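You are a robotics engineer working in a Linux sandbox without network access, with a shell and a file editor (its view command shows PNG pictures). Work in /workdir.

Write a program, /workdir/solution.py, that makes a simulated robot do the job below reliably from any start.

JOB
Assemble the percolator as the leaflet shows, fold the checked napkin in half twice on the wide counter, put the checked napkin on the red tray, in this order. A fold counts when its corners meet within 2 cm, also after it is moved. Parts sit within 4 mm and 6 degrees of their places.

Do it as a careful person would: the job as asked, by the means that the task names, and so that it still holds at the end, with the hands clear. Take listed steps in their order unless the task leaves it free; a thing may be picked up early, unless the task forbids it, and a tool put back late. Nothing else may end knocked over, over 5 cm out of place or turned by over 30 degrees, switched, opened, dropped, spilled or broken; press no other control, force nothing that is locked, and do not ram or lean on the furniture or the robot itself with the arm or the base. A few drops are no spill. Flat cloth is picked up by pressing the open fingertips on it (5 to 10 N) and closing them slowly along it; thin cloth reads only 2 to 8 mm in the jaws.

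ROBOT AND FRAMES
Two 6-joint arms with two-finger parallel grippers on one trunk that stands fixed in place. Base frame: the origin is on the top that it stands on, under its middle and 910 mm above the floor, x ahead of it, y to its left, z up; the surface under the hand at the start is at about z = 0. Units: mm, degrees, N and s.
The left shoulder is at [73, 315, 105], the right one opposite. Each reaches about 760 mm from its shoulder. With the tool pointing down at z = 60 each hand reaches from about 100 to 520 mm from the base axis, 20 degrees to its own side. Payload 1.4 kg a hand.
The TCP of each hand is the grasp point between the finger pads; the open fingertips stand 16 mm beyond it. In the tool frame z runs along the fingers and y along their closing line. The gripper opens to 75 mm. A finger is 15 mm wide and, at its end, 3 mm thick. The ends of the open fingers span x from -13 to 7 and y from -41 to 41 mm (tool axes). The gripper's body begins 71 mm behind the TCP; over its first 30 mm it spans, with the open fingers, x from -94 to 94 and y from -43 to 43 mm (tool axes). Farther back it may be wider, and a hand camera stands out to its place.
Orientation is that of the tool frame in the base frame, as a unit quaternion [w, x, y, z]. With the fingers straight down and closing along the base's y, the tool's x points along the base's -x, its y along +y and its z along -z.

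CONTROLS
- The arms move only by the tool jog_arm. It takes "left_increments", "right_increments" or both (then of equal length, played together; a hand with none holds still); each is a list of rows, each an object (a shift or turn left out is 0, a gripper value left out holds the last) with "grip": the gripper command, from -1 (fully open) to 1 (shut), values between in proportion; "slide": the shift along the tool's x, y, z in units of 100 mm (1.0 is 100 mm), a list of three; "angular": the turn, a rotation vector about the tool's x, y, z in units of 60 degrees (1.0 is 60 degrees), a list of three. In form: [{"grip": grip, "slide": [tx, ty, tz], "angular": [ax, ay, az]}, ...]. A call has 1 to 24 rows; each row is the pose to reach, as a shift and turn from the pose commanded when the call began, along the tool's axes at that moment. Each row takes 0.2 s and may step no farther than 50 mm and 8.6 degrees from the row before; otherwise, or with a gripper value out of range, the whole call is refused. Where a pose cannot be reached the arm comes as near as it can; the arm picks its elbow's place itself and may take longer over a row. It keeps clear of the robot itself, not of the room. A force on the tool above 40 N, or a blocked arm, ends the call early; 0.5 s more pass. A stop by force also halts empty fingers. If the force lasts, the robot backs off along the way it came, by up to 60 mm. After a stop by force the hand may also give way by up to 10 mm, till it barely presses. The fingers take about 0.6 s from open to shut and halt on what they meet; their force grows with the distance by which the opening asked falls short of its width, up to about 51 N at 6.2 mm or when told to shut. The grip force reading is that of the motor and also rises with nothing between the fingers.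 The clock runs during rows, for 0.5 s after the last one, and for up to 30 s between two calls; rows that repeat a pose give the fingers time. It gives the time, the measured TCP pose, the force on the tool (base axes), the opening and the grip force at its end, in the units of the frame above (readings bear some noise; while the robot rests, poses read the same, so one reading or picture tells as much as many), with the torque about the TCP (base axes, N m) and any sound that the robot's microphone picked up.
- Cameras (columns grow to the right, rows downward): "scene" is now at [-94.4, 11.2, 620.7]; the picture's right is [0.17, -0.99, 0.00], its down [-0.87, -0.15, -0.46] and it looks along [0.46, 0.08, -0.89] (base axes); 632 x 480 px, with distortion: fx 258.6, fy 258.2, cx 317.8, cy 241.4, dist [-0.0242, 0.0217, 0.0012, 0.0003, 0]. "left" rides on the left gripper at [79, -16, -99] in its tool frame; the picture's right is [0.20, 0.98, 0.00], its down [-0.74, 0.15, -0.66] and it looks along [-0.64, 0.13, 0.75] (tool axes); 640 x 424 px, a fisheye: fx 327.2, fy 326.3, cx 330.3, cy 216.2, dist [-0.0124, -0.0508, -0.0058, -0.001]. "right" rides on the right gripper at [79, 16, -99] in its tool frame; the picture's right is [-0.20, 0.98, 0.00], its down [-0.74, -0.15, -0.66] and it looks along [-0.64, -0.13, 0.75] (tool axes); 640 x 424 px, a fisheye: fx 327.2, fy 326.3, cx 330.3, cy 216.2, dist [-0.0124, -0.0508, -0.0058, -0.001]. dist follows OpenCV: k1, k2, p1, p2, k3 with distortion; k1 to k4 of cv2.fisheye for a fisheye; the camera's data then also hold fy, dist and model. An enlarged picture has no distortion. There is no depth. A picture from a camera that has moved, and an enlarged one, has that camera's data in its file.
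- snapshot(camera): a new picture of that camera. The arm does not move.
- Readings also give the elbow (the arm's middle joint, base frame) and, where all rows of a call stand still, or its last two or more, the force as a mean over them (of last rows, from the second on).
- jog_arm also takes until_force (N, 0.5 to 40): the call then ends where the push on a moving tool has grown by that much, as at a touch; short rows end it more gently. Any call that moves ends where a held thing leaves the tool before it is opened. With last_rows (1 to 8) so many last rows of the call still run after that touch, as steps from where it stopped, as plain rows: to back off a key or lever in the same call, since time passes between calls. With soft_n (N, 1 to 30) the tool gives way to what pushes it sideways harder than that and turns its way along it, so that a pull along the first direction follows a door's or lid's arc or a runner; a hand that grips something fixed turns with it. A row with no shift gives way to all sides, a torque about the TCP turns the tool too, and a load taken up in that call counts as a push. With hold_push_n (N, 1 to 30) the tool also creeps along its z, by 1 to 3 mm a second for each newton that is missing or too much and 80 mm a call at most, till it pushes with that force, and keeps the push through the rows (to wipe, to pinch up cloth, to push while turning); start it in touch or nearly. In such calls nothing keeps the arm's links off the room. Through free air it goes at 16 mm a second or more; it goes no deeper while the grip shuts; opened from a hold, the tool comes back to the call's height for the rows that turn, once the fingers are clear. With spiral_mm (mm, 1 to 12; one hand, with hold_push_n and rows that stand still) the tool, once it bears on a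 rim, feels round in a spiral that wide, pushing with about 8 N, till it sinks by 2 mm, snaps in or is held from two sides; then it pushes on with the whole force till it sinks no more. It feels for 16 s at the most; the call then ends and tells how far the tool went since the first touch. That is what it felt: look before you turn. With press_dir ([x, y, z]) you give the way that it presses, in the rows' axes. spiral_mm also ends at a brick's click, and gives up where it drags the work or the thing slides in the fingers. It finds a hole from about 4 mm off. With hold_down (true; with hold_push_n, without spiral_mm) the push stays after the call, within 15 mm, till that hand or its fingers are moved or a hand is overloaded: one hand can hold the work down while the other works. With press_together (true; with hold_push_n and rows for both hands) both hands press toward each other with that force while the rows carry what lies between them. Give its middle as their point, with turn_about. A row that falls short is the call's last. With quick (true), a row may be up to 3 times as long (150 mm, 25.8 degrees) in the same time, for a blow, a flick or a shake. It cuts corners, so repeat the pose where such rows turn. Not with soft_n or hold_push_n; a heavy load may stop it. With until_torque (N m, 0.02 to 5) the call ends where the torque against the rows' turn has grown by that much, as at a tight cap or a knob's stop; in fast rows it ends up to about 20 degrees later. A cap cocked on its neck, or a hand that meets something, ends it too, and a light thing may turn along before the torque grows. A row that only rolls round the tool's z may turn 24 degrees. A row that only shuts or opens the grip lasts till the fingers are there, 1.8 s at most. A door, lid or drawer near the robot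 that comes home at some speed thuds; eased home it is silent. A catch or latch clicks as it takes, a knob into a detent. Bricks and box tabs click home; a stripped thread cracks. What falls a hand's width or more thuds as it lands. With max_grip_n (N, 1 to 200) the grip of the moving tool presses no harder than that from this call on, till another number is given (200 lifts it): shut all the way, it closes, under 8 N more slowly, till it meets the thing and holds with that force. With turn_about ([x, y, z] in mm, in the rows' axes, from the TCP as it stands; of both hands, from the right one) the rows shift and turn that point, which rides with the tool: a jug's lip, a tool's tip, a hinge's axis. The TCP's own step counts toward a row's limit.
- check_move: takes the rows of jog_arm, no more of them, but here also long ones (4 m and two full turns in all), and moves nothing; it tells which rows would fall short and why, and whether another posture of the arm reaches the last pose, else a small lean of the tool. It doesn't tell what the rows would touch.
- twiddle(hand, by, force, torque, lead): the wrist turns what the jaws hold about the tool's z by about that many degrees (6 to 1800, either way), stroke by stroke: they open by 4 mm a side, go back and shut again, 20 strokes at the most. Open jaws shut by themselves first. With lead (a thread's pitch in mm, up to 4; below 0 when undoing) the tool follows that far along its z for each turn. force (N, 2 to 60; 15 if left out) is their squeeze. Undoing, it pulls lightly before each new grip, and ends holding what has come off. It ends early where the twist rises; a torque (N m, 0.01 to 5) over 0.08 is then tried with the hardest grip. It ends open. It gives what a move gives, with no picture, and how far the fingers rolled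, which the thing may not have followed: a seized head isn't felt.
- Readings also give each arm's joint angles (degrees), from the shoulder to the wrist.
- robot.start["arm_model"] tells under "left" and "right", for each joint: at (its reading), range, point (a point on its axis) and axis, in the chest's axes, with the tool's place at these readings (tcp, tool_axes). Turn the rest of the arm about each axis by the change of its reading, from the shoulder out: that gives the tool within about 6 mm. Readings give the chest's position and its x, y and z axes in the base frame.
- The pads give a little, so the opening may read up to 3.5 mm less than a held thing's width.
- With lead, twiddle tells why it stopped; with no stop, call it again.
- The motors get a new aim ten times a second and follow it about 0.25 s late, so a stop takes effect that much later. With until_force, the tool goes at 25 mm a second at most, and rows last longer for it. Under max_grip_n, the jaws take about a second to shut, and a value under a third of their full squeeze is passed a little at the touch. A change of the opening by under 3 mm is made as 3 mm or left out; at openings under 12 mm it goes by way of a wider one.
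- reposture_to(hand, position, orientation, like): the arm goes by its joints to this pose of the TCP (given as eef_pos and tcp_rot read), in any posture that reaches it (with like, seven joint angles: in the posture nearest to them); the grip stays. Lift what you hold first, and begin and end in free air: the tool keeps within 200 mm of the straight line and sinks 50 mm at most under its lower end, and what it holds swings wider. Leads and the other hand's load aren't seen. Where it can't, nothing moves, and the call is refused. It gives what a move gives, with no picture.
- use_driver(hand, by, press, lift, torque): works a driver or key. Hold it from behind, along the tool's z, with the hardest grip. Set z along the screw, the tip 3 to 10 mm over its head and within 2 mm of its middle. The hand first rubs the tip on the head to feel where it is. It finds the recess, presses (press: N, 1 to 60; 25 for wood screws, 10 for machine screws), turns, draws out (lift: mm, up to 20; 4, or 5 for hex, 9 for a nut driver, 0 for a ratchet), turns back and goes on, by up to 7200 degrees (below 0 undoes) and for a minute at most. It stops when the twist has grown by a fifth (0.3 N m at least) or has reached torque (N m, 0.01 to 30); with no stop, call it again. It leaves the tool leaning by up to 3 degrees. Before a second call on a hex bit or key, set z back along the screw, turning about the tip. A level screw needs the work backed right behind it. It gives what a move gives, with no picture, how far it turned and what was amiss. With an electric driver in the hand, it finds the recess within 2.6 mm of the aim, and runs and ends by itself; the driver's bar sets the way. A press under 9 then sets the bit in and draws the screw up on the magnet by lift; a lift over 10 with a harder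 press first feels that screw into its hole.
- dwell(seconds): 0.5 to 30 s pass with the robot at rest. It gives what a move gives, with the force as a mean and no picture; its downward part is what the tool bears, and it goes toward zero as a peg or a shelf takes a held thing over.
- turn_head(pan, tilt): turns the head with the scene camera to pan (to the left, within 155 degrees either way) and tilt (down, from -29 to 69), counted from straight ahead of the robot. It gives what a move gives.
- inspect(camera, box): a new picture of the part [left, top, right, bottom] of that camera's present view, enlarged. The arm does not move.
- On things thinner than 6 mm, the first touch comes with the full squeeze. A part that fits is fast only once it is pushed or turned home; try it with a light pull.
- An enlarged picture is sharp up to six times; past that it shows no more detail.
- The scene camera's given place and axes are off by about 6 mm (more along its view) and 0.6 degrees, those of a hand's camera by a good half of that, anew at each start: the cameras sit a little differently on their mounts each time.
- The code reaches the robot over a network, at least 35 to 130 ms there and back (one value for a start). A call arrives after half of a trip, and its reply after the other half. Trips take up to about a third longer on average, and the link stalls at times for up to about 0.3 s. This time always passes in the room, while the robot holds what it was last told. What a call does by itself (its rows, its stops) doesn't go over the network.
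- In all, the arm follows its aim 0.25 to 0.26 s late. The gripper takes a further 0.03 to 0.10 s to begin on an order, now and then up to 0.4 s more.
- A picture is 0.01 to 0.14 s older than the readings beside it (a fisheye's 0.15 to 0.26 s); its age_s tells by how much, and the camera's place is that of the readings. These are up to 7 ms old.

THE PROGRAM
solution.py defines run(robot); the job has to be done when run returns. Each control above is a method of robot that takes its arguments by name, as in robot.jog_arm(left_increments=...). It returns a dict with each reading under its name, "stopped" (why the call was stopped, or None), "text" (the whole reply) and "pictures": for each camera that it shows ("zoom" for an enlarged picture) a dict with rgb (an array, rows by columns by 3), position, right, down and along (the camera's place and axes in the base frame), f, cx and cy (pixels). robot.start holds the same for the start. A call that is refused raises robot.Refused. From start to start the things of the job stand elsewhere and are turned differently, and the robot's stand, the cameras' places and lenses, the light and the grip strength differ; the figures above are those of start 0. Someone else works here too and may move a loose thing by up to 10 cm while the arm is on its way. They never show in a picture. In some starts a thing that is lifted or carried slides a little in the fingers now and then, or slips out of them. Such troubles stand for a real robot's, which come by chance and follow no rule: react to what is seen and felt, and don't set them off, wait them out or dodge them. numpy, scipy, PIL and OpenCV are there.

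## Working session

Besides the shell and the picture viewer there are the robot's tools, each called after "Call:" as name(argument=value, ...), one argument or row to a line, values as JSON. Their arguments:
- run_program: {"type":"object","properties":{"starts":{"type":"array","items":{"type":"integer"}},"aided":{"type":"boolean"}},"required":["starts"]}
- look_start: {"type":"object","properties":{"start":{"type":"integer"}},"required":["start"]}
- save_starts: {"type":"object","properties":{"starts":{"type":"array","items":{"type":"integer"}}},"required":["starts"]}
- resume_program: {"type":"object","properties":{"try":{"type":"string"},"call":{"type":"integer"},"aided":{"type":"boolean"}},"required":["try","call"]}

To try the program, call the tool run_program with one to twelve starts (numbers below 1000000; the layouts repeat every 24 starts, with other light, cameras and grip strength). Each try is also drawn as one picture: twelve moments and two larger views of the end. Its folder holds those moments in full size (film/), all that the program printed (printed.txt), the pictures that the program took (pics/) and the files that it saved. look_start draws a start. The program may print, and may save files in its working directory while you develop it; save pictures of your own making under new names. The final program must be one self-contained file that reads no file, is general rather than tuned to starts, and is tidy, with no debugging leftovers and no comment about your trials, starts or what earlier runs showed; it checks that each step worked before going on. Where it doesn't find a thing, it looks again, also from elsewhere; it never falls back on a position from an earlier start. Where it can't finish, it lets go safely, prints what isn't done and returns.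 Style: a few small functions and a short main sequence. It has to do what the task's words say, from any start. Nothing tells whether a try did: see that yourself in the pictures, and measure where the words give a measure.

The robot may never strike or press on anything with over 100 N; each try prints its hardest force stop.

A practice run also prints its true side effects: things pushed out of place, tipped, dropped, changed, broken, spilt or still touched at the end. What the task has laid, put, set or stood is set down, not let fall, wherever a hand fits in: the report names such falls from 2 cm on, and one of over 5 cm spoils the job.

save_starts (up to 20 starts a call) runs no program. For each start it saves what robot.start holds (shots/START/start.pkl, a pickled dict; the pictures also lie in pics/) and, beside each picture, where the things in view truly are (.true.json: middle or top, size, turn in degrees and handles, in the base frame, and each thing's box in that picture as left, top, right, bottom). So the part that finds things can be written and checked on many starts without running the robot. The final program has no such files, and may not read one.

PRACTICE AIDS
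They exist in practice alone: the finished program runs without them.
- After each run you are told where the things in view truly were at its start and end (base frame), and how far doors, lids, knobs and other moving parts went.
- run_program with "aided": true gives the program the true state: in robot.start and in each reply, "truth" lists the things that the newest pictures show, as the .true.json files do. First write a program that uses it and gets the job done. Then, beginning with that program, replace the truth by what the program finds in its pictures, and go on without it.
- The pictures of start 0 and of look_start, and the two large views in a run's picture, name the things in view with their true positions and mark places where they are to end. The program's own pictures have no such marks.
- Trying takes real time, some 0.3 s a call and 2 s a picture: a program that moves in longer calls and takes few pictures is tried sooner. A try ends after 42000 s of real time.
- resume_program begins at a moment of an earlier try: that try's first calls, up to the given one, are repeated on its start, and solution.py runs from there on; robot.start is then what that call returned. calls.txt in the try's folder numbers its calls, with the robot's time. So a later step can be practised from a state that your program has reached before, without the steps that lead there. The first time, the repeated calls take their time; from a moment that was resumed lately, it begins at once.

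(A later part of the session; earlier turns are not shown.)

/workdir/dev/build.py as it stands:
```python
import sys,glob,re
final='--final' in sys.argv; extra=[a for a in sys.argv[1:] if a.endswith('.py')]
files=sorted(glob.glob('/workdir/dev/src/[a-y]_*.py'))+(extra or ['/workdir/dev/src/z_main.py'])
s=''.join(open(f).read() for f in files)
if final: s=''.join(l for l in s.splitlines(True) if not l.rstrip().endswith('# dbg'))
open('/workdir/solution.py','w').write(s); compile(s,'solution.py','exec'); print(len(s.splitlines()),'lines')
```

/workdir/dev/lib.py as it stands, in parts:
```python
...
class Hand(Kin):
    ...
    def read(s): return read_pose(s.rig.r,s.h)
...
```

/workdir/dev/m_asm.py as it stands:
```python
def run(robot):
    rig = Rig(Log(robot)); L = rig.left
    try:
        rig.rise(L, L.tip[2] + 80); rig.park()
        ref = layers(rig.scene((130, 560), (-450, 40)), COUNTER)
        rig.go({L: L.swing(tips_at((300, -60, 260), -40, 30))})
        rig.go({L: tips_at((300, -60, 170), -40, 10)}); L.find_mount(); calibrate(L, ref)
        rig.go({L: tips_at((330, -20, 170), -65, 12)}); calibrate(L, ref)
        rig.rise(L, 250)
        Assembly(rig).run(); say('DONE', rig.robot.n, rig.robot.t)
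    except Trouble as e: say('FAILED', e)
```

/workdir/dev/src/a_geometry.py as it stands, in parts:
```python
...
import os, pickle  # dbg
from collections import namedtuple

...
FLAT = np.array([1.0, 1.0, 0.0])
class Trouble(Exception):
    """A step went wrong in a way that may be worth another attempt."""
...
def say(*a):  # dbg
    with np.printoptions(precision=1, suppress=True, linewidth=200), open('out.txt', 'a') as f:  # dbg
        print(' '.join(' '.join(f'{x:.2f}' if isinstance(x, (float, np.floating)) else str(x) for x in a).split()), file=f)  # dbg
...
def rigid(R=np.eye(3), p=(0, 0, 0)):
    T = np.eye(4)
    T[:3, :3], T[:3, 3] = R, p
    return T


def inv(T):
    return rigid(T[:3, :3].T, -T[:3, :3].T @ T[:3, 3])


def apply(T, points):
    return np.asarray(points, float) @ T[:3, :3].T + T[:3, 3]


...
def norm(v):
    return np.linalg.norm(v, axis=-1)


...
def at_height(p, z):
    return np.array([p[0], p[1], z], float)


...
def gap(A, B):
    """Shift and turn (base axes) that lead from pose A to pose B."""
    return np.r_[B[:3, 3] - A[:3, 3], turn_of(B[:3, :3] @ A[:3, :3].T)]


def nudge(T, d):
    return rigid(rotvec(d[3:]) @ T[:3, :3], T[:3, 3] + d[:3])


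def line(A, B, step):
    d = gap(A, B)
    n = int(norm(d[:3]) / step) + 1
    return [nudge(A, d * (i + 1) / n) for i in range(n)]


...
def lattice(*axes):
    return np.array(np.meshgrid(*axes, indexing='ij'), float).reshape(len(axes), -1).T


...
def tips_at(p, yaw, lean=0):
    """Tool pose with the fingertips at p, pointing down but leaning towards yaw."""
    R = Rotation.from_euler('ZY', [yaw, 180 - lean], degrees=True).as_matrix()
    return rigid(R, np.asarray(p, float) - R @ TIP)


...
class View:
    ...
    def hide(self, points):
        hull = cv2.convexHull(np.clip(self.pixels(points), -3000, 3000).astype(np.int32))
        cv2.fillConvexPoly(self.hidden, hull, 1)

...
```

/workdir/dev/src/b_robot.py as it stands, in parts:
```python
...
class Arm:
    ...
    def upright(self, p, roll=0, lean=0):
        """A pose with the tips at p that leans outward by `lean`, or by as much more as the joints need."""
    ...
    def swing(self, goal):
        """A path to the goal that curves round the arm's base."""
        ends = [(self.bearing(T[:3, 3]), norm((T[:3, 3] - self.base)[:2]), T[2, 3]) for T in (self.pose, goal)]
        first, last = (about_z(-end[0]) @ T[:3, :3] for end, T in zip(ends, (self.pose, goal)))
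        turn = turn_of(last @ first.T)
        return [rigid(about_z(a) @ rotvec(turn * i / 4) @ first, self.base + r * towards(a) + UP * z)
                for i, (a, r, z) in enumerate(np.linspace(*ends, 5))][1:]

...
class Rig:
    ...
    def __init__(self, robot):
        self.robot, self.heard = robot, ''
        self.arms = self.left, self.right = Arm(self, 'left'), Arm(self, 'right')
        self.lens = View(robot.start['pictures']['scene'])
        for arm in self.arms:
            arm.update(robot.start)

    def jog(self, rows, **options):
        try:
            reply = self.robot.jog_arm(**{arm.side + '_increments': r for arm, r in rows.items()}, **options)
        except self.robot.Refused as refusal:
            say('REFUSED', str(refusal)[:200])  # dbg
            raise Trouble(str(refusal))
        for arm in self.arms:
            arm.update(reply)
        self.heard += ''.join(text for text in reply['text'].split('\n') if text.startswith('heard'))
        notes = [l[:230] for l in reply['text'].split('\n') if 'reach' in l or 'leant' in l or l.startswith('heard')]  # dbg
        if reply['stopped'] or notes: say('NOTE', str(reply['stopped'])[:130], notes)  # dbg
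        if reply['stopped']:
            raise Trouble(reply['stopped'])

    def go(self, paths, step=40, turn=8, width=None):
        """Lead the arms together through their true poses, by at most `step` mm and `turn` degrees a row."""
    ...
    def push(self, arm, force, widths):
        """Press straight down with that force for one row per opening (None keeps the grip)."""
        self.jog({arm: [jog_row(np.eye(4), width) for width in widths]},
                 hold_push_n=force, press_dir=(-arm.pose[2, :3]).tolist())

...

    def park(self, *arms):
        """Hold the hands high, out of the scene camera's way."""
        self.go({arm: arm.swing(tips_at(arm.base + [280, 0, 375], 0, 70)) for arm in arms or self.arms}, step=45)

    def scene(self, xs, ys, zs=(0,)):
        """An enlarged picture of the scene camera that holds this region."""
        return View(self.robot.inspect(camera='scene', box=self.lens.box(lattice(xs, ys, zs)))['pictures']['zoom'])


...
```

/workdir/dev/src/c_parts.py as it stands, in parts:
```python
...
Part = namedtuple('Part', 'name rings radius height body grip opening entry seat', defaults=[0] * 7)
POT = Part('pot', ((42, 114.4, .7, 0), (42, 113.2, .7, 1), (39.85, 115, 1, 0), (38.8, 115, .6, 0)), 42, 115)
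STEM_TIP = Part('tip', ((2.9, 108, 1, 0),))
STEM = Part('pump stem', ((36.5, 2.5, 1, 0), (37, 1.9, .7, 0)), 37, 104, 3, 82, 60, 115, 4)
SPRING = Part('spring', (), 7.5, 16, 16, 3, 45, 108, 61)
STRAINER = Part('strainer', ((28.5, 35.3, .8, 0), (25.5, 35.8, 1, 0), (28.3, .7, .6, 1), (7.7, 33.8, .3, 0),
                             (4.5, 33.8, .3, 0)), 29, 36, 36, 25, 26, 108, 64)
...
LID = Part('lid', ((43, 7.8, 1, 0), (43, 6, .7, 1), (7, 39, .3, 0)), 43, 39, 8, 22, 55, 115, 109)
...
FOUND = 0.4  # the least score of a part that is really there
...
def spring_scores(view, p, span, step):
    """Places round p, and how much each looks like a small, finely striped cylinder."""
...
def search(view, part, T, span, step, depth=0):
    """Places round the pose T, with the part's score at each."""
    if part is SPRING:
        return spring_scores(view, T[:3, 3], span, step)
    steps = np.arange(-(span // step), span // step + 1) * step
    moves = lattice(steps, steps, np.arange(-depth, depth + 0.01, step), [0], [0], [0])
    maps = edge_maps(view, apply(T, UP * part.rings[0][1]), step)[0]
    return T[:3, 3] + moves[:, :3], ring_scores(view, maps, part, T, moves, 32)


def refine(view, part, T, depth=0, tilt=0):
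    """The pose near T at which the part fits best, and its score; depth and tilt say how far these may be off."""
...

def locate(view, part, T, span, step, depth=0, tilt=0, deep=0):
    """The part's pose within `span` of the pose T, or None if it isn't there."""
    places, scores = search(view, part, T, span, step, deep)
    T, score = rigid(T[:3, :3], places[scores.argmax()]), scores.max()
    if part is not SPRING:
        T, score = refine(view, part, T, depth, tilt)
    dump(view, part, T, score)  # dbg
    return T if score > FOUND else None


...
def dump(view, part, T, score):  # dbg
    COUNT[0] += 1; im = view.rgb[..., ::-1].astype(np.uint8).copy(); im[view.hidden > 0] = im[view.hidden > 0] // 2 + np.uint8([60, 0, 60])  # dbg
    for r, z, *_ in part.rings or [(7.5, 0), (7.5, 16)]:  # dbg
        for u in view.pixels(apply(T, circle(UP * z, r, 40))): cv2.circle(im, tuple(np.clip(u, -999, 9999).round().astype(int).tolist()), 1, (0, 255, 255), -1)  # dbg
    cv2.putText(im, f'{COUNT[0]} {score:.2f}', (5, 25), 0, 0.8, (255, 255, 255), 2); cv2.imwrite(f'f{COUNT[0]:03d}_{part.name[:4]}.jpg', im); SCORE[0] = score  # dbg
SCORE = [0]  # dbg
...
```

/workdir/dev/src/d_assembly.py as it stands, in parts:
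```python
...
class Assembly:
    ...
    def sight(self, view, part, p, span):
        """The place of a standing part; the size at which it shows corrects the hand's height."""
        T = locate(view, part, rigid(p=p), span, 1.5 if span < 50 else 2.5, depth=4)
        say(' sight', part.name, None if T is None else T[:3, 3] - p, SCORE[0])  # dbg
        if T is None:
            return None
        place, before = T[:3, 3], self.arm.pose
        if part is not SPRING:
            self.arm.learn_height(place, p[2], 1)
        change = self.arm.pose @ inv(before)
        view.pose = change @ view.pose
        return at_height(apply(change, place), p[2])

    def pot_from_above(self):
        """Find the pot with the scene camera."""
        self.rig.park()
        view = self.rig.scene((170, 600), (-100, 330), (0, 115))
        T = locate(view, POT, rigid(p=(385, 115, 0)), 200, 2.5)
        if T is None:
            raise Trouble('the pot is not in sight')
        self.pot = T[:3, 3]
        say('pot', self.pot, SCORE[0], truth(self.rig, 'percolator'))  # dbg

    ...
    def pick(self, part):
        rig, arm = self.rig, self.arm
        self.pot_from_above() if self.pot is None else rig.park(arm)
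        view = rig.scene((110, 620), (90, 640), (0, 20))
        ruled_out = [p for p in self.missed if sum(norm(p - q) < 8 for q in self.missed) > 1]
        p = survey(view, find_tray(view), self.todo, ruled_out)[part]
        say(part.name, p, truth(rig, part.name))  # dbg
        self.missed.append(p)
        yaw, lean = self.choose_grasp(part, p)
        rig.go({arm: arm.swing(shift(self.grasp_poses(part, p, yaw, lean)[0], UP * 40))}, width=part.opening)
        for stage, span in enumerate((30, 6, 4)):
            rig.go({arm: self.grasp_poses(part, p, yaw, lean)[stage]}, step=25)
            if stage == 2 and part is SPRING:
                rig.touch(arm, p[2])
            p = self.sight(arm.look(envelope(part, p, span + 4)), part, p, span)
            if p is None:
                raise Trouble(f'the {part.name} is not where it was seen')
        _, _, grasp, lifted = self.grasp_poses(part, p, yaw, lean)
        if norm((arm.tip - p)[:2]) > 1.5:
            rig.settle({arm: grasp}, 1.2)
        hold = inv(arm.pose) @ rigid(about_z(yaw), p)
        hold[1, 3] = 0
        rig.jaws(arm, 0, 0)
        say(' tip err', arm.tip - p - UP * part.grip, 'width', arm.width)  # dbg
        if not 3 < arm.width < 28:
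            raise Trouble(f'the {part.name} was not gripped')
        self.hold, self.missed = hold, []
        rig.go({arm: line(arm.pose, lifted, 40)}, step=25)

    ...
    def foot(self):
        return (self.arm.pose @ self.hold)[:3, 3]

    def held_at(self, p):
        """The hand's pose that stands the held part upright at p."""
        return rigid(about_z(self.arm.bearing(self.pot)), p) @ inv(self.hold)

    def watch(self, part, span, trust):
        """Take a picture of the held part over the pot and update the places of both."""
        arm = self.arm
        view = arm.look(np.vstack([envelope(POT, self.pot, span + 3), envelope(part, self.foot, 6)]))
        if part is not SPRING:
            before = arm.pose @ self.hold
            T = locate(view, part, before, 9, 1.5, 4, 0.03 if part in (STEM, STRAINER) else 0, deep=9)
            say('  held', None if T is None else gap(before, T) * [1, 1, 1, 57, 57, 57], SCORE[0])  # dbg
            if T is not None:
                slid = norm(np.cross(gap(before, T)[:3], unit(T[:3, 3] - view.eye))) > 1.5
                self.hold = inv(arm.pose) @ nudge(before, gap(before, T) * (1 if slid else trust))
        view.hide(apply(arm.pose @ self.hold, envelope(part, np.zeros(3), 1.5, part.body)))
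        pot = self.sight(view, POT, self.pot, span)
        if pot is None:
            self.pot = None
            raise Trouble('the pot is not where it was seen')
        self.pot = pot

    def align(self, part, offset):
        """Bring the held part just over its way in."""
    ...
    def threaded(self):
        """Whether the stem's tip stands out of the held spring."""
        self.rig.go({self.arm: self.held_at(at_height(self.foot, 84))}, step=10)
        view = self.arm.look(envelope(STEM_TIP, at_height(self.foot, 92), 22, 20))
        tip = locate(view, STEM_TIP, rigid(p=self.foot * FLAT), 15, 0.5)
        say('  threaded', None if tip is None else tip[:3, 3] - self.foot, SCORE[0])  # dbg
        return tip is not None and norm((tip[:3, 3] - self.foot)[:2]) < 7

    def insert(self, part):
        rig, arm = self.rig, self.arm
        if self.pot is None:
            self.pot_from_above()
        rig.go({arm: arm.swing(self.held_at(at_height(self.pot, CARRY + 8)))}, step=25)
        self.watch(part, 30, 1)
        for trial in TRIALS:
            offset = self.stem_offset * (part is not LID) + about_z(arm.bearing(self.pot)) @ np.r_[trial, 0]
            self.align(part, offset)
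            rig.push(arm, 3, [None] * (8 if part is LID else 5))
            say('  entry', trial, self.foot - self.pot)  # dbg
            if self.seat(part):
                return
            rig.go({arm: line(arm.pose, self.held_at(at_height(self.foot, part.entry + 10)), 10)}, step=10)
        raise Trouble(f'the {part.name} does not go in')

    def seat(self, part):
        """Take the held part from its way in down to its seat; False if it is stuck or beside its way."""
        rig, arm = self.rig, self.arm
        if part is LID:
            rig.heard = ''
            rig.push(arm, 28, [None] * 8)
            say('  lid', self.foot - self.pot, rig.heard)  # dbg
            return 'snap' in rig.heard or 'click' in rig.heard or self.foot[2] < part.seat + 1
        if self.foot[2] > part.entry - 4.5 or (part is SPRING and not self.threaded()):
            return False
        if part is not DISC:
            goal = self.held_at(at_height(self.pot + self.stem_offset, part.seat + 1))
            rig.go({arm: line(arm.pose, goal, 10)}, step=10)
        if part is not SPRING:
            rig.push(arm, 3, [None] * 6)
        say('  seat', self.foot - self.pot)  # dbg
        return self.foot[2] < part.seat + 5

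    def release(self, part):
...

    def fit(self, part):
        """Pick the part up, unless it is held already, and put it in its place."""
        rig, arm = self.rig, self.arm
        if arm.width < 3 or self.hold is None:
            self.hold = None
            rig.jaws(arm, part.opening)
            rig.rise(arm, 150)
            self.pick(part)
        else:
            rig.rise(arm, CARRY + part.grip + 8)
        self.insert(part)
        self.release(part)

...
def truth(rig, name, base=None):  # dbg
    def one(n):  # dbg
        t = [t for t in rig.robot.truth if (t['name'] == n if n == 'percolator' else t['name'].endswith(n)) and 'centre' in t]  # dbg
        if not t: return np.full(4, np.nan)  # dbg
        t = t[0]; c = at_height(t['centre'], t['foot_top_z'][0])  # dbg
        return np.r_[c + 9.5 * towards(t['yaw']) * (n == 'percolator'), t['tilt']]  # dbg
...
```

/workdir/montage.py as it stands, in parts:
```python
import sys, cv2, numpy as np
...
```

```bash
cd /workdir; for s in 0 6; do echo == $s; grep -E "grasp|entry|seat|after|tip |thread|lid |touch|NOTE|TROUBLE|DONE|FAIL" runs/023_start$s/out.txt | cut -c1-150; done; echo == 10;  grep -E -B4 "TROUBLE|DONE|FAIL" runs/023_start10/out.txt | cut -c1-150; echo == 18; grep -E -B3 "TROUBLE|DONE|FAIL|thread" runs/023_start18/out.txt | cut -c1-150 | head -70
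```

```text
== 0
NOTE None ['left hand out of reach, approached as far as the arm can: row 1 (row 1: joint 4 at its end (1 is at the shoulder); short by 27.0 mm and 7.
NOTE None ['left hand out of reach, approached as far as the arm can: row 3 (row 3: joint 4 at its end (1 is at the shoulder); short by 21.0 mm and 8.
pump stem grasp [ 2.7 12.4 19. ] 27.44
tip err [ 0.3 0.5 -0.4] width 6.80
entry (0, 0) [ -0.7 -0.5 103.9]
seat [ 0.7 -0.4 3. ]
after [1.5 0.3 4. 0. ]
tip [1.6 0.9 0. ] 0.76 [1.5 0.3 4. 0. ]
spring grasp [12. 13.6 18. ] 13.59
touch left -1.32
tip err [-0.4 0.1 0.3] width 12.80
entry (0, 0) [ 2.9 -0.4 101.1]
threaded [ -3.4 1. -84.5] 0.69
seat [ 1.7 0.9 61.1]
after [ 0.5 1.2 48. 0. ]
tip [0.4 2. 0. ] 0.79 [0.5 2.2 4. 0. ]
strainer grasp [11.6 8.3 18. ] -6.65
tip err [-0.1 -0.2 -0.1] width 13.60
entry (0, 0) [-0.8 0.6 99. ]
seat [ 0.6 1.9 63.1]
after [ 0.5 2.2 64. 0. ]
tip [0.2 2. 0. ] 0.83 [-0.5 2.2 4. 0. ]
spreader disc grasp [12. 7.1 18. ] 7.14
tip err [0.6 1. 1.5] width 15.60
entry (0, 0) [ -0.2 1.3 100.9]
seat [ -0. 1.2 101.1]
after [ 0.5 2.2 100. 0. ]
tip None 0.33 [0.5 2.2 4. 0. ]
lid [322. 441.5 4. ] [326. 440. 4. 0.]
lid grasp [12. 28.4 18. ] 28.39
sight lid [-11.4 14.2 0.9] 0.71
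sight lid [-0.8 -0.4 0.9] 0.53
sight lid [ 0.9 -1.3 -1.7] 0.46
tip err [-0.5 -0.8 -0.9] width 23.20
entry (0, 0) [ -0. -2.4 109.7]
NOTE None ['heard: snap']
lid [ 1.5 -3.6 106.3] heard: snap
after [ -0.6 0. 109. 0. ]
DONE 161 180.80
== 6
NOTE None ['left hand out of reach, approached as far as the arm can: row 12 (row 12: joint 4 at its end (1 is at the shoulder); short by 10.0 mm and 
NOTE None ['left hand out of reach, approached as far as the arm can: row 1 (row 1: joint 4 at its end (1 is at the shoulder); short by 8.0 mm and 3.0
NOTE None ['left hand out of reach, approached as far as the arm can: row 3 (row 3: joint 4 at its end (1 is at the shoulder); short by 8.0 mm and 4.0
pump stem grasp [12. 38.4 20. ] 38.37
tip err [-0.9 -0.4 -0.8] width 7.00
entry (0, 0) [ 1. 0.5 104. ]
seat [ 1.4 -1.9 3.6]
after [ 2.1 -0.3 4. 0. ]
tip [1.1 0. 0. ] 0.69 [ 2.1 -0.3 4. 0. ]
spring grasp [12. 21.9 18. ] 21.93
touch left -1.59
tip err [-1.1 0.6 -0.2] width 13.20
entry (0, 0) [ 1.4 -0.3 96.7]
threaded [ -2.8 1.2 -85.1] 0.64
seat [ 0.2 -0.9 62.8]
after [-0.9 0.7 48. 0. ]
tip [-0.2 0.2 0. ] 0.74 [0.1 0.7 4. 0. ]
strainer grasp [11.6 9.1 18. ] 9.13
tip err [-0.5 -0.3 -0.6] width 14.30
entry (0, 0) [ -0.3 -0.2 101.4]
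seat [-0.1 -0.5 63.1]
after [-0.9 -0.3 64. 0. ]
tip [-0.4 -0.6 0. ] 0.75 [ 0.1 -0.3 4. 0. ]
spreader disc grasp [12. 10.2 18. ] 10.24
tip err [-1.3 0.2 -0.1] width 16.70
entry (0, 0) [ 0.5 -1. 99.9]
seat [ 1. -1.3 99.7]
after [ 0.1 -0.3 100. 0. ]
tip [ 4.8 -3.4 0. ] 0.44 [ 0.1 -0.3 4. 0. ]
lid [381.5 483.5 4. ] [393. 478. 4. 0.]
lid grasp [12. 29.7 18. ] 29.72
sight lid [-1.1 4.2 -2.8] 0.75
sight lid [-0.1 0.5 -0.2] 0.63
sight lid [ 0.9 -0.7 -0.4] 0.60
tip err [-1. -0.6 -0.6] width 23.00
entry (0, 0) [ 1.5 -0.7 109.6]
NOTE None ['heard: snap']
lid [ 4.3 -1. 105. ] heard: snap
NOTE None ["left hand out of reach, approached as far as the arm can: row 1 (row 1: the arm can't take that pose from this posture; short by 0.0 mm an
after [ 0.1 0.7 109. 0. ]
DONE 149 180.40
== 10
sight pot [ 0.5 -0.2 0.4] 0.71
err [ -2.2 -0.2 124.9] true [ -1.4 0. 124. 1. ]
held [-10.2 1. 9.6 1.1 -0.6 0. ] 0.57
sight pot None 0.27
TROUBLE fit the pot is not where it was seen
--
sight pot [-0.8 0.8 1.1] 0.72
err [ -0.3 -1.5 123.6] true [ -1.4 -1. 124. 1. ]
held [-10.6 -0.4 10.1 2.6 -0. 0. ] 0.65
sight pot None 0.24
TROUBLE fit the pot is not where it was seen
--
entry (0, 0) [ 1.2 0.1 108.9]
NOTE None ['heard: snap']
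lid [ 15.1 -5.7 105.8] heard: snap
after [ -0.5 0.2 109. 0. ]
DONE 202 227.90
== 18
pump stem [271.5 232. 4. ] [260. 223. 4. 0.]
pump stem grasp [11.1 12.2 28. ] -17.81
sight pump stem None 0.27
TROUBLE fit the pump stem is not where it was seen
pump stem [271.5 232. 4. ] [260. 223. 4. 0.]
pump stem grasp [11.1 12.2 28. ] -17.81
sight pump stem None 0.27
TROUBLE fit the pump stem is not where it was seen
--
sight pot [-0.1 -0.1 -0.2] 0.62
err [ -0.3 -0.3 114.3] true [ 0.6 -3.5 115. 0. ]
entry (-4, 0) [-4.3 -0.4 98. ]
threaded [ 5.1 -3.6 -83.7] 0.76
--
sight pot [ 0.5 -0.1 -0.2] 0.62
err [ -0.6 -0.4 113.7] true [ -1.4 -2.5 114. 0. ]
entry (-6, 0) [-5.3 1.9 98. ]
threaded [ 6. -3.9 -85. ] 0.78
--
sight pot [0.7 0. 0.6] 0.66
err [ -0.1 1.7 110. ] true [ 10.6 -7.5 111. 0. ]
entry (6, 0) [ 4.3 -4.7 95.1]
threaded None 0.28
TROUBLE fit the spring does not go in
--
sight pot [0.4 0.5 0.2] 0.62
err [ -0.2 -0.2 112. ] true [ 0.6 -3.5 113. 0. ]
entry (-4, 0) [-4.2 -0.2 96.5]
threaded [ 5.2 -2.5 -85.6] 0.77
--
NOTE None ['heard: snap']
lid [ 6.8 -5. 106.7] heard: snap
after [ -0.4 0.5 109. 0. ]
DONE 282 291.50
```

```bash
cd /workdir; sed -n 1,75p runs/023_start18/out.txt | grep -v -E "sight pot|held" | cut -c1-110; ls runs/023_start18/f00*; ls runs/023_start10/f0*stra* runs/023_start10/f0*spre*
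```

```text
NOTE None ['left hand out of reach, approached as far as the arm can: row 1 (row 1: joint 4 at its end (1 is a
mount left [-0.4 1. 1.7] 0.40
cal left [-0. -3.3 3.9 -0. -1.3 1.2] 0.98 23633
NOTE None ['left hand out of reach, approached as far as the arm can: row 4 (row 4: joint 4 at its end (1 is a
cal left [ 1.6 2.3 -0.6 -0.2 -0.2 0.3] 0.97 24535
pot [465. 72.8 0. ] 0.67 [448.4 67.5 0. 0. ]
pump stem [271.5 232. 4. ] [260. 223. 4. 0.]
pump stem grasp [11.1 12.2 28. ] -17.81
sight pump stem None 0.27
TROUBLE fit the pump stem is not where it was seen
pump stem [271.5 232. 4. ] [260. 223. 4. 0.]
pump stem grasp [11.1 12.2 28. ] -17.81
sight pump stem None 0.27
TROUBLE fit the pump stem is not where it was seen
pump stem [261.5 229.5 4. ] [260. 223. 4. 0.]
pump stem grasp [11.1 10.7 28. ] -19.27
sight pump stem [ 2.1 -1.6 8.2] 0.69
sight pump stem [-0.4 1.2 0.2] 0.63
sight pump stem [-0.4 -1.2 -0.8] 0.68
tip err [ 0.5 1.3 -0.3] width 6.80
err [ 2.3 -0.9 122.7] true [ 3.6 -0.5 115. 1. ]
err [ 0.1 1.7 115.6] true [ 1.6 0.5 111. 1. ]
err [ 1.6 -0.5 116.3] true [ 1.6 -0.5 115. 1. ]
err [ 0.2 -2.4 118.8] true [ -0.4 -1.5 118. 1. ]
entry (0, 0) [ -0.8 -1.4 104.4]
seat [ 0.5 -1.8 4.2]
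after [-0.4 -2.5 4. 0. ]
tip [-0.1 -1.6 0. ] 0.71 [-0.4 -2.5 4. 0. ]
spring [317.3 307.8 4. ] [303. 296. 4. 0.]
spring grasp [12. 1.7 18. ] 1.74
sight spring [-22.5 -12. 0. ] 1.01
sight spring [-1. -1. 0.] 1.04
touch left -6.73
sight spring [-1. 1. 0.] 0.79
tip err [ 1. -0.3 -0. ] width 12.30
err [ 0.2 0.8 121.7] true [ 4.6 -4.5 122. 0. ]
err [ 0.3 0.8 107.7] true [ 3.6 -4.5 108. 0. ]
err [ 0.5 -0.7 112.8] true [ 4.6 -5.5 114. 0. ]
err [ -0.4 -0.3 111.6] true [ 4.6 -5.5 112. 0. ]
entry (0, 0) [ -1. -2.2 107. ]
err [ -0.1 -1.6 119.1] true [ 2.6 -6.5 121. 0. ]
err [ -1.9 -1.5 108. ] true [ 0.6 -5.5 108. 1. ]
err [ -1.7 -0.6 111.6] true [ 1.6 -4.5 113. 0. ]
err [ 0.9 -0.6 113.2] true [ 3.6 -4.5 114. 0. ]
entry (-2, 0) [ -0.3 -1.4 107. ]
err [ -0.3 0.5 118.4] true [ 5.6 -5.5 120. 0. ]
err [ 0.2 1.1 112.9] true [ 6.6 -5.5 114. 0. ]
err [ 0.1 0.4 111.3] true [ 6.6 -5.5 112. 0. ]
entry (2, 0) [ 3.6 -1.4 106.8]
err [ 2.2 -0.7 114.2] true [ 2.6 -3.5 115. 1. ]
runs/023_start18/f001_pot.jpg
runs/023_start18/f002_pump.jpg
runs/023_start18/f003_pump.jpg
runs/023_start18/f004_pump.jpg
runs/023_start18/f005_pump.jpg
runs/023_start18/f006_pump.jpg
runs/023_start18/f007_pump.jpg
runs/023_start18/f008_pot.jpg
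runs/023_start18/f009_pump.jpg
runs/023_start10/f048_stra.jpg
runs/023_start10/f049_stra.jpg
runs/023_start10/f050_stra.jpg
runs/023_start10/f051_stra.jpg
runs/023_start10/f053_stra.jpg
runs/023_start10/f055_stra.jpg
runs/023_start10/f059_stra.jpg
runs/023_start10/f060_spre.jpg
runs/023_start10/f061_spre.jpg
runs/023_start10/f062_spre.jpg
runs/023_start10/f063_spre.jpg
runs/023_start10/f065_spre.jpg
runs/023_start10/f067_spre.jpg
runs/023_start10/f069_spre.jpg
runs/023_start10/f071_spre.jpg
runs/023_start10/f075_spre.jpg
```

```bash
cd /workdir; d=runs/023_start18; e=runs/023_start10; python3 montage.py pics/m.png 4 0.5 $d/f002* $d/f004* $d/f017* $d/f018* $d/f019* $d/f020* $d/f021* $d/f022* $e/f063* $e/f065* $e/f066* $e/f071*; ls $d/f01[5-9]* $d/f02[0-2]*; sed -n 75,150p runs/023_start18/out.txt | grep -E "entry|thread|seat|NOTE" | cut -c1-110
```

```text
runs/023_start18/f015_pump.jpg
runs/023_start18/f016_pot.jpg
runs/023_start18/f017_pot.jpg
runs/023_start18/f018_tip.jpg
runs/023_start18/f019_spri.jpg
runs/023_start18/f020_spri.jpg
runs/023_start18/f021_spri.jpg
runs/023_start18/f022_pot.jpg
entry (-4, 0) [-4.3 -0.4 98. ]
threaded [ 5.1 -3.6 -83.7] 0.76
seat [-0.2 -2.4 68.1]
entry (4, 0) [ 4.1 -3.6 106.7]
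entry (0, 2) [ 1.1 -0.6 106.7]
entry (0, -2) [ -0.2 -4.3 106.5]
entry (-6, 0) [-5.3 1.9 98. ]
threaded [ 6. -3.9 -85. ] 0.78
entry (6, 0) [ 4.3 -4.7 95.1]
threaded None 0.28
entry (0, 0) [ 0.6 -1.1 106.6]
entry (-2, 0) [ -0.8 -1.5 106.6]
entry (2, 0) [ 2.6 -4. 106.2]
```

View /workdir/pics/m.png

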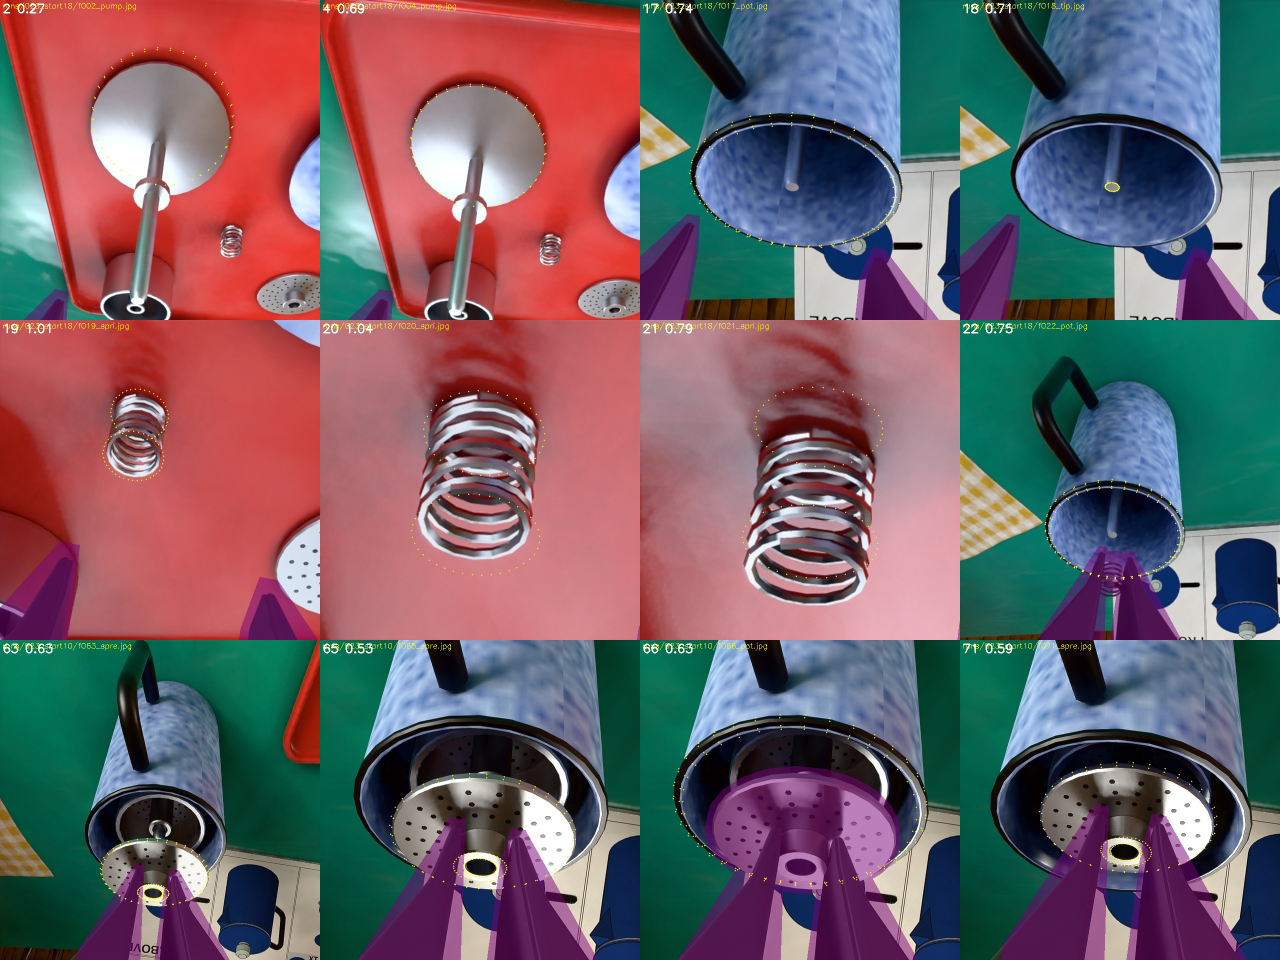

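```bash
cd /workdir; python3 - <<'EOF'
p='/workdir/dev/src/c_parts.py'; s=open(p).read()
s=s.replace("SPRING = Part('spring', (), 7.5, 16, 16, 3, 45, 108, 61)","SPRING = Part('spring', ((7.2, 15.7, 1, 0), (6.3, 15.7, 1, 0), (7.2, .3, 1, 1)), 7.5, 16, 16, 3, 45, 108, 61)")
s=s.replace('''    if part is SPRING:
        return spring_scores(view, T[:3, 3], span, step)
    steps = np.arange(-(span // step), span // step + 1) * step
    moves = lattice(steps, steps, np.arange(-depth, depth + 0.01, step), [0], [0], [0])
''','''    if part is SPRING and step > 1:
        return spring_scores(view, T[:3, 3], span, step)
    steps = np.arange(-(span // step), span // step + 1) * step
    moves = lattice(steps, steps, np.arange(-(depth // 2), depth // 2 + 1) * 2, [0], [0], [0])
''')
s=s.replace('''def locate(view, part, T, span, step, depth=0, tilt=0, deep=0):
    """The part's pose within `span` of the pose T, or None if it isn't there."""
    places, scores = search(view, part, T, span, step, deep)
    T, score = rigid(T[:3, :3], places[scores.argmax()]), scores.max()
    if part is not SPRING:
        T, score = refine(view, part, T, depth, tilt)
    dump(view, part, T, score)  # dbg
    return T if score > FOUND else None
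''','''def best_fit(view, part, T, span, step, depth=0, tilt=0):
    """The part's best pose within `span` to the sides and `depth` in height of the pose T, and its score."""
    places, scores = search(view, part, T, span, step, depth)
    T, score = rigid(T[:3, :3], places[scores.argmax()]), scores.max()
    return (T, score) if part is SPRING and step > 1 else refine(view, part, T, min(depth, 4), tilt)


def locate(view, part, p, span, step, depth=0):
    """The place of a part that stands near p, or None if it isn't there."""
    T, score = best_fit(view, part, rigid(p=p), span, step, depth)
    dump(view, part, T, score)  # dbg
    return T[:3, 3] if score > FOUND else None
''')
open(p,'w').write(s)
p='/workdir/dev/src/d_assembly.py'; s=open(p).read()
s=s.replace('''        T = locate(view, part, rigid(p=p), span, 1.5 if span < 50 else 2.5, depth=4)
        say(' sight', part.name, None if T is None else T[:3, 3] - p, SCORE[0])  # dbg
        if T is None:
            return None
        place, before = T[:3, 3], self.arm.pose
        if part is not SPRING:
''','''        if part is SPRING and span < 5:
            place = locate(view, part, p, 12, 0.4)
        else:
            place = locate(view, part, p, span, 1.5, 10 if span > 20 else 3)
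        say(' sight', part.name, None if place is None else place - p, SCORE[0])  # dbg
        if place is None:
            return None
        before = self.arm.pose
        if part is not SPRING:
''')
s=s.replace('''        T = locate(view, POT, rigid(p=(385, 115, 0)), 200, 2.5)
        if T is None:
            raise Trouble('the pot is not in sight')
        self.pot = T[:3, 3]
''','''        self.pot = locate(view, POT, (385, 115, 0), 200, 2.5)
        if self.pot is None:
            raise Trouble('the pot is not in sight')
''')
s=s.replace('''        self.pot_from_above() if self.pot is None else rig.park(arm)
''','''        rig.park()
        if self.pot is None:
            self.pot_from_above()
''').replace('''        self.rig.park()
        view = self.rig.scene((170''','''        view = self.rig.scene((170''').replace('''        if self.pot is None:
            self.pot_from_above()
        rig.go({arm: arm.swing(self.held''','''        if self.pot is None:
            rig.park()
            self.pot_from_above()
        rig.go({arm: arm.swing(self.held''')
a=s.index("            before = arm.pose @ self.hold\n"); b=s.index("        view.hide(apply(arm.pose @ self.hold")
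s=s[:a]+'''            before, tilt = arm.pose @ self.hold, 0.03 if part in (STEM, STRAINER) else 0
            (near, score), (slid, slid_score) = refine(view, part, before, 4, tilt), best_fit(view, part, before, 12, 1.5, 10, tilt)
            say('  held', gap(before, near) * [1, 1, 1, 57, 57, 57], score, slid_score); dump(view, part, near, score)  # dbg
            if slid_score > max(score + 0.15, FOUND):
                say('  SLID', gap(before, slid) * [1, 1, 1, 57, 57, 57]); dump(view, part, slid, slid_score)  # dbg
                self.hold = inv(arm.pose) @ slid
            elif score > FOUND:
                self.hold = inv(arm.pose) @ nudge(before, gap(before, near) * trust)
'''+s[b:]
s=s.replace('''        tip = locate(view, STEM_TIP, rigid(p=self.foot * FLAT), 15, 0.5)
        say('  threaded', None if tip is None else tip[:3, 3] - self.foot, SCORE[0])  # dbg
        return tip is not None and norm((tip[:3, 3] - self.foot)[:2]) < 7
''','''        tip = locate(view, STEM_TIP, self.foot * FLAT, 15, 0.5)
        say('  threaded', None if tip is None else tip - self.foot, SCORE[0])  # dbg
        return tip is not None and norm((tip - self.foot)[:2]) < 7
''')
s=s.replace('''            self.align(part, offset)
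            rig.push''','''            self.align(part, offset)
            rig.heard = ''
            rig.push''')
s=s.replace('''            rig.heard = ''
            rig.push(arm, 28, [None] * 8)
            say('  lid', self.foot - self.pot, rig.heard)  # dbg
            return 'snap' in rig.heard or 'click' in rig.heard or self.foot[2] < part.seat + 1
''','''            for force in (12, 20, 28, 30):
                if not rig.clicked:
                    rig.push(arm, force, [None] * 4)
                    say('  lid', force, self.foot - self.pot, rig.heard)  # dbg
            return rig.clicked
''')
s=s.replace('''            goal = self.held_at(at_height(self.pot + self.stem_offset, part.seat + 1))
            rig.go({arm: line(arm.pose, goal, 10)}, step=10)
        if part is not SPRING:
            rig.push(arm, 3, [None] * 6)
        say('  seat', self.foot - self.pot)  # dbg
        return self.foot[2] < part.seat + 5
''','''            goal = self.held_at(at_height(self.pot + offset, part.seat + 1))
            rig.go({arm: line(arm.pose, goal, 10)}, step=10)
        if part is not SPRING:
            rig.push(arm, 3, [None] * 6)
        say('  seat', self.foot - self.pot)  # dbg
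        return self.foot[2] < part.seat + (12 if part is SPRING else 5)
''').replace("def seat(self, part):","def seat(self, part, offset):").replace("if self.seat(part):","if self.seat(part, offset):")
a=s.index("        if part is LID:\n            return locate(view, LID"); b=s.index("    def fit(self, part)")
s=s[:a]+'''        if part is not LID:
            pot = self.sight(view, POT, self.pot, 8)
            self.pot = self.pot if pot is None else pot
        if part in (STEM, SPRING, STRAINER):
            tip = locate(view, STEM_TIP, self.pot, 4, 0.5)
            say('  tip', None if tip is None else tip - self.pot, SCORE[0], truth(self.rig, 'pump stem', 'percolator'))  # dbg
            if tip is not None:
                self.stem_offset = tip - self.pot
            if part is not STRAINER:
                return tip is not None
        seen = locate(view, part, at_height(self.pot, part.seat), 8 if part is LID else 4, 1, 3)
        say('  seen', None if seen is None else seen - self.pot, SCORE[0])  # dbg
        return seen is not None

'''+s[b:]
s=s.replace("            rig.heard = ''\n","            rig.clicked = False\n").replace("self.foot - self.pot, rig.heard)","self.foot - self.pot, rig.clicked)")
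open(p,'w').write(s)
p='/workdir/dev/src/b_robot.py'; s=open(p).read()
s=s.replace("self.robot, self.heard = robot, ''","self.robot, self.clicked = robot, False")
s=s.replace('''        self.heard += ''.join(text for text in reply['text'].split('\\n') if text.startswith('heard'))
''','''        self.clicked |= bool(re.search('^heard.*(snap|click)', reply['text'], re.MULTILINE))
''')
s=s.replace('''        self.go({arm: arm.swing(tips_at(arm.base + [280, 0, 375], 0, 70)) for arm in arms or self.arms}, step=45)
''','''        goals = {arm: tips_at(arm.base + [280, 0, 375], 0, 70) for arm in self.arms}
        self.go({arm: arm.swing(T) for arm, T in goals.items() if norm(gap(arm.pose, T)[:3]) > 30}, step=45)
''').replace("def park(self, *arms):","def park(self):")
open(p,'w').write(s)
p='/workdir/dev/src/a_geometry.py'; s=open(p).read()
s=s.replace("from collections import","import re\nfrom collections import"); open(p,'w').write(s)
p='/workdir/dev/m_asm.py'; s=open(p).read()
s=s.replace("L.swing(tips_at((300, -60, 260), -40, 30))","L.swing(L.upright(np.array([300, -60, 260.]), 15, 30))").replace("tips_at((300, -60, 170), -40, 10)","L.upright(np.array([300, -60, 170.]), 15, 10)").replace("tips_at((330, -20, 170), -65, 12)","L.upright(np.array([330, -20, 170.]), -15, 12)")
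open(p,'w').write(s)
EOF
python3 dev/build.py dev/m_asm.py
```

```text
891 lines
```

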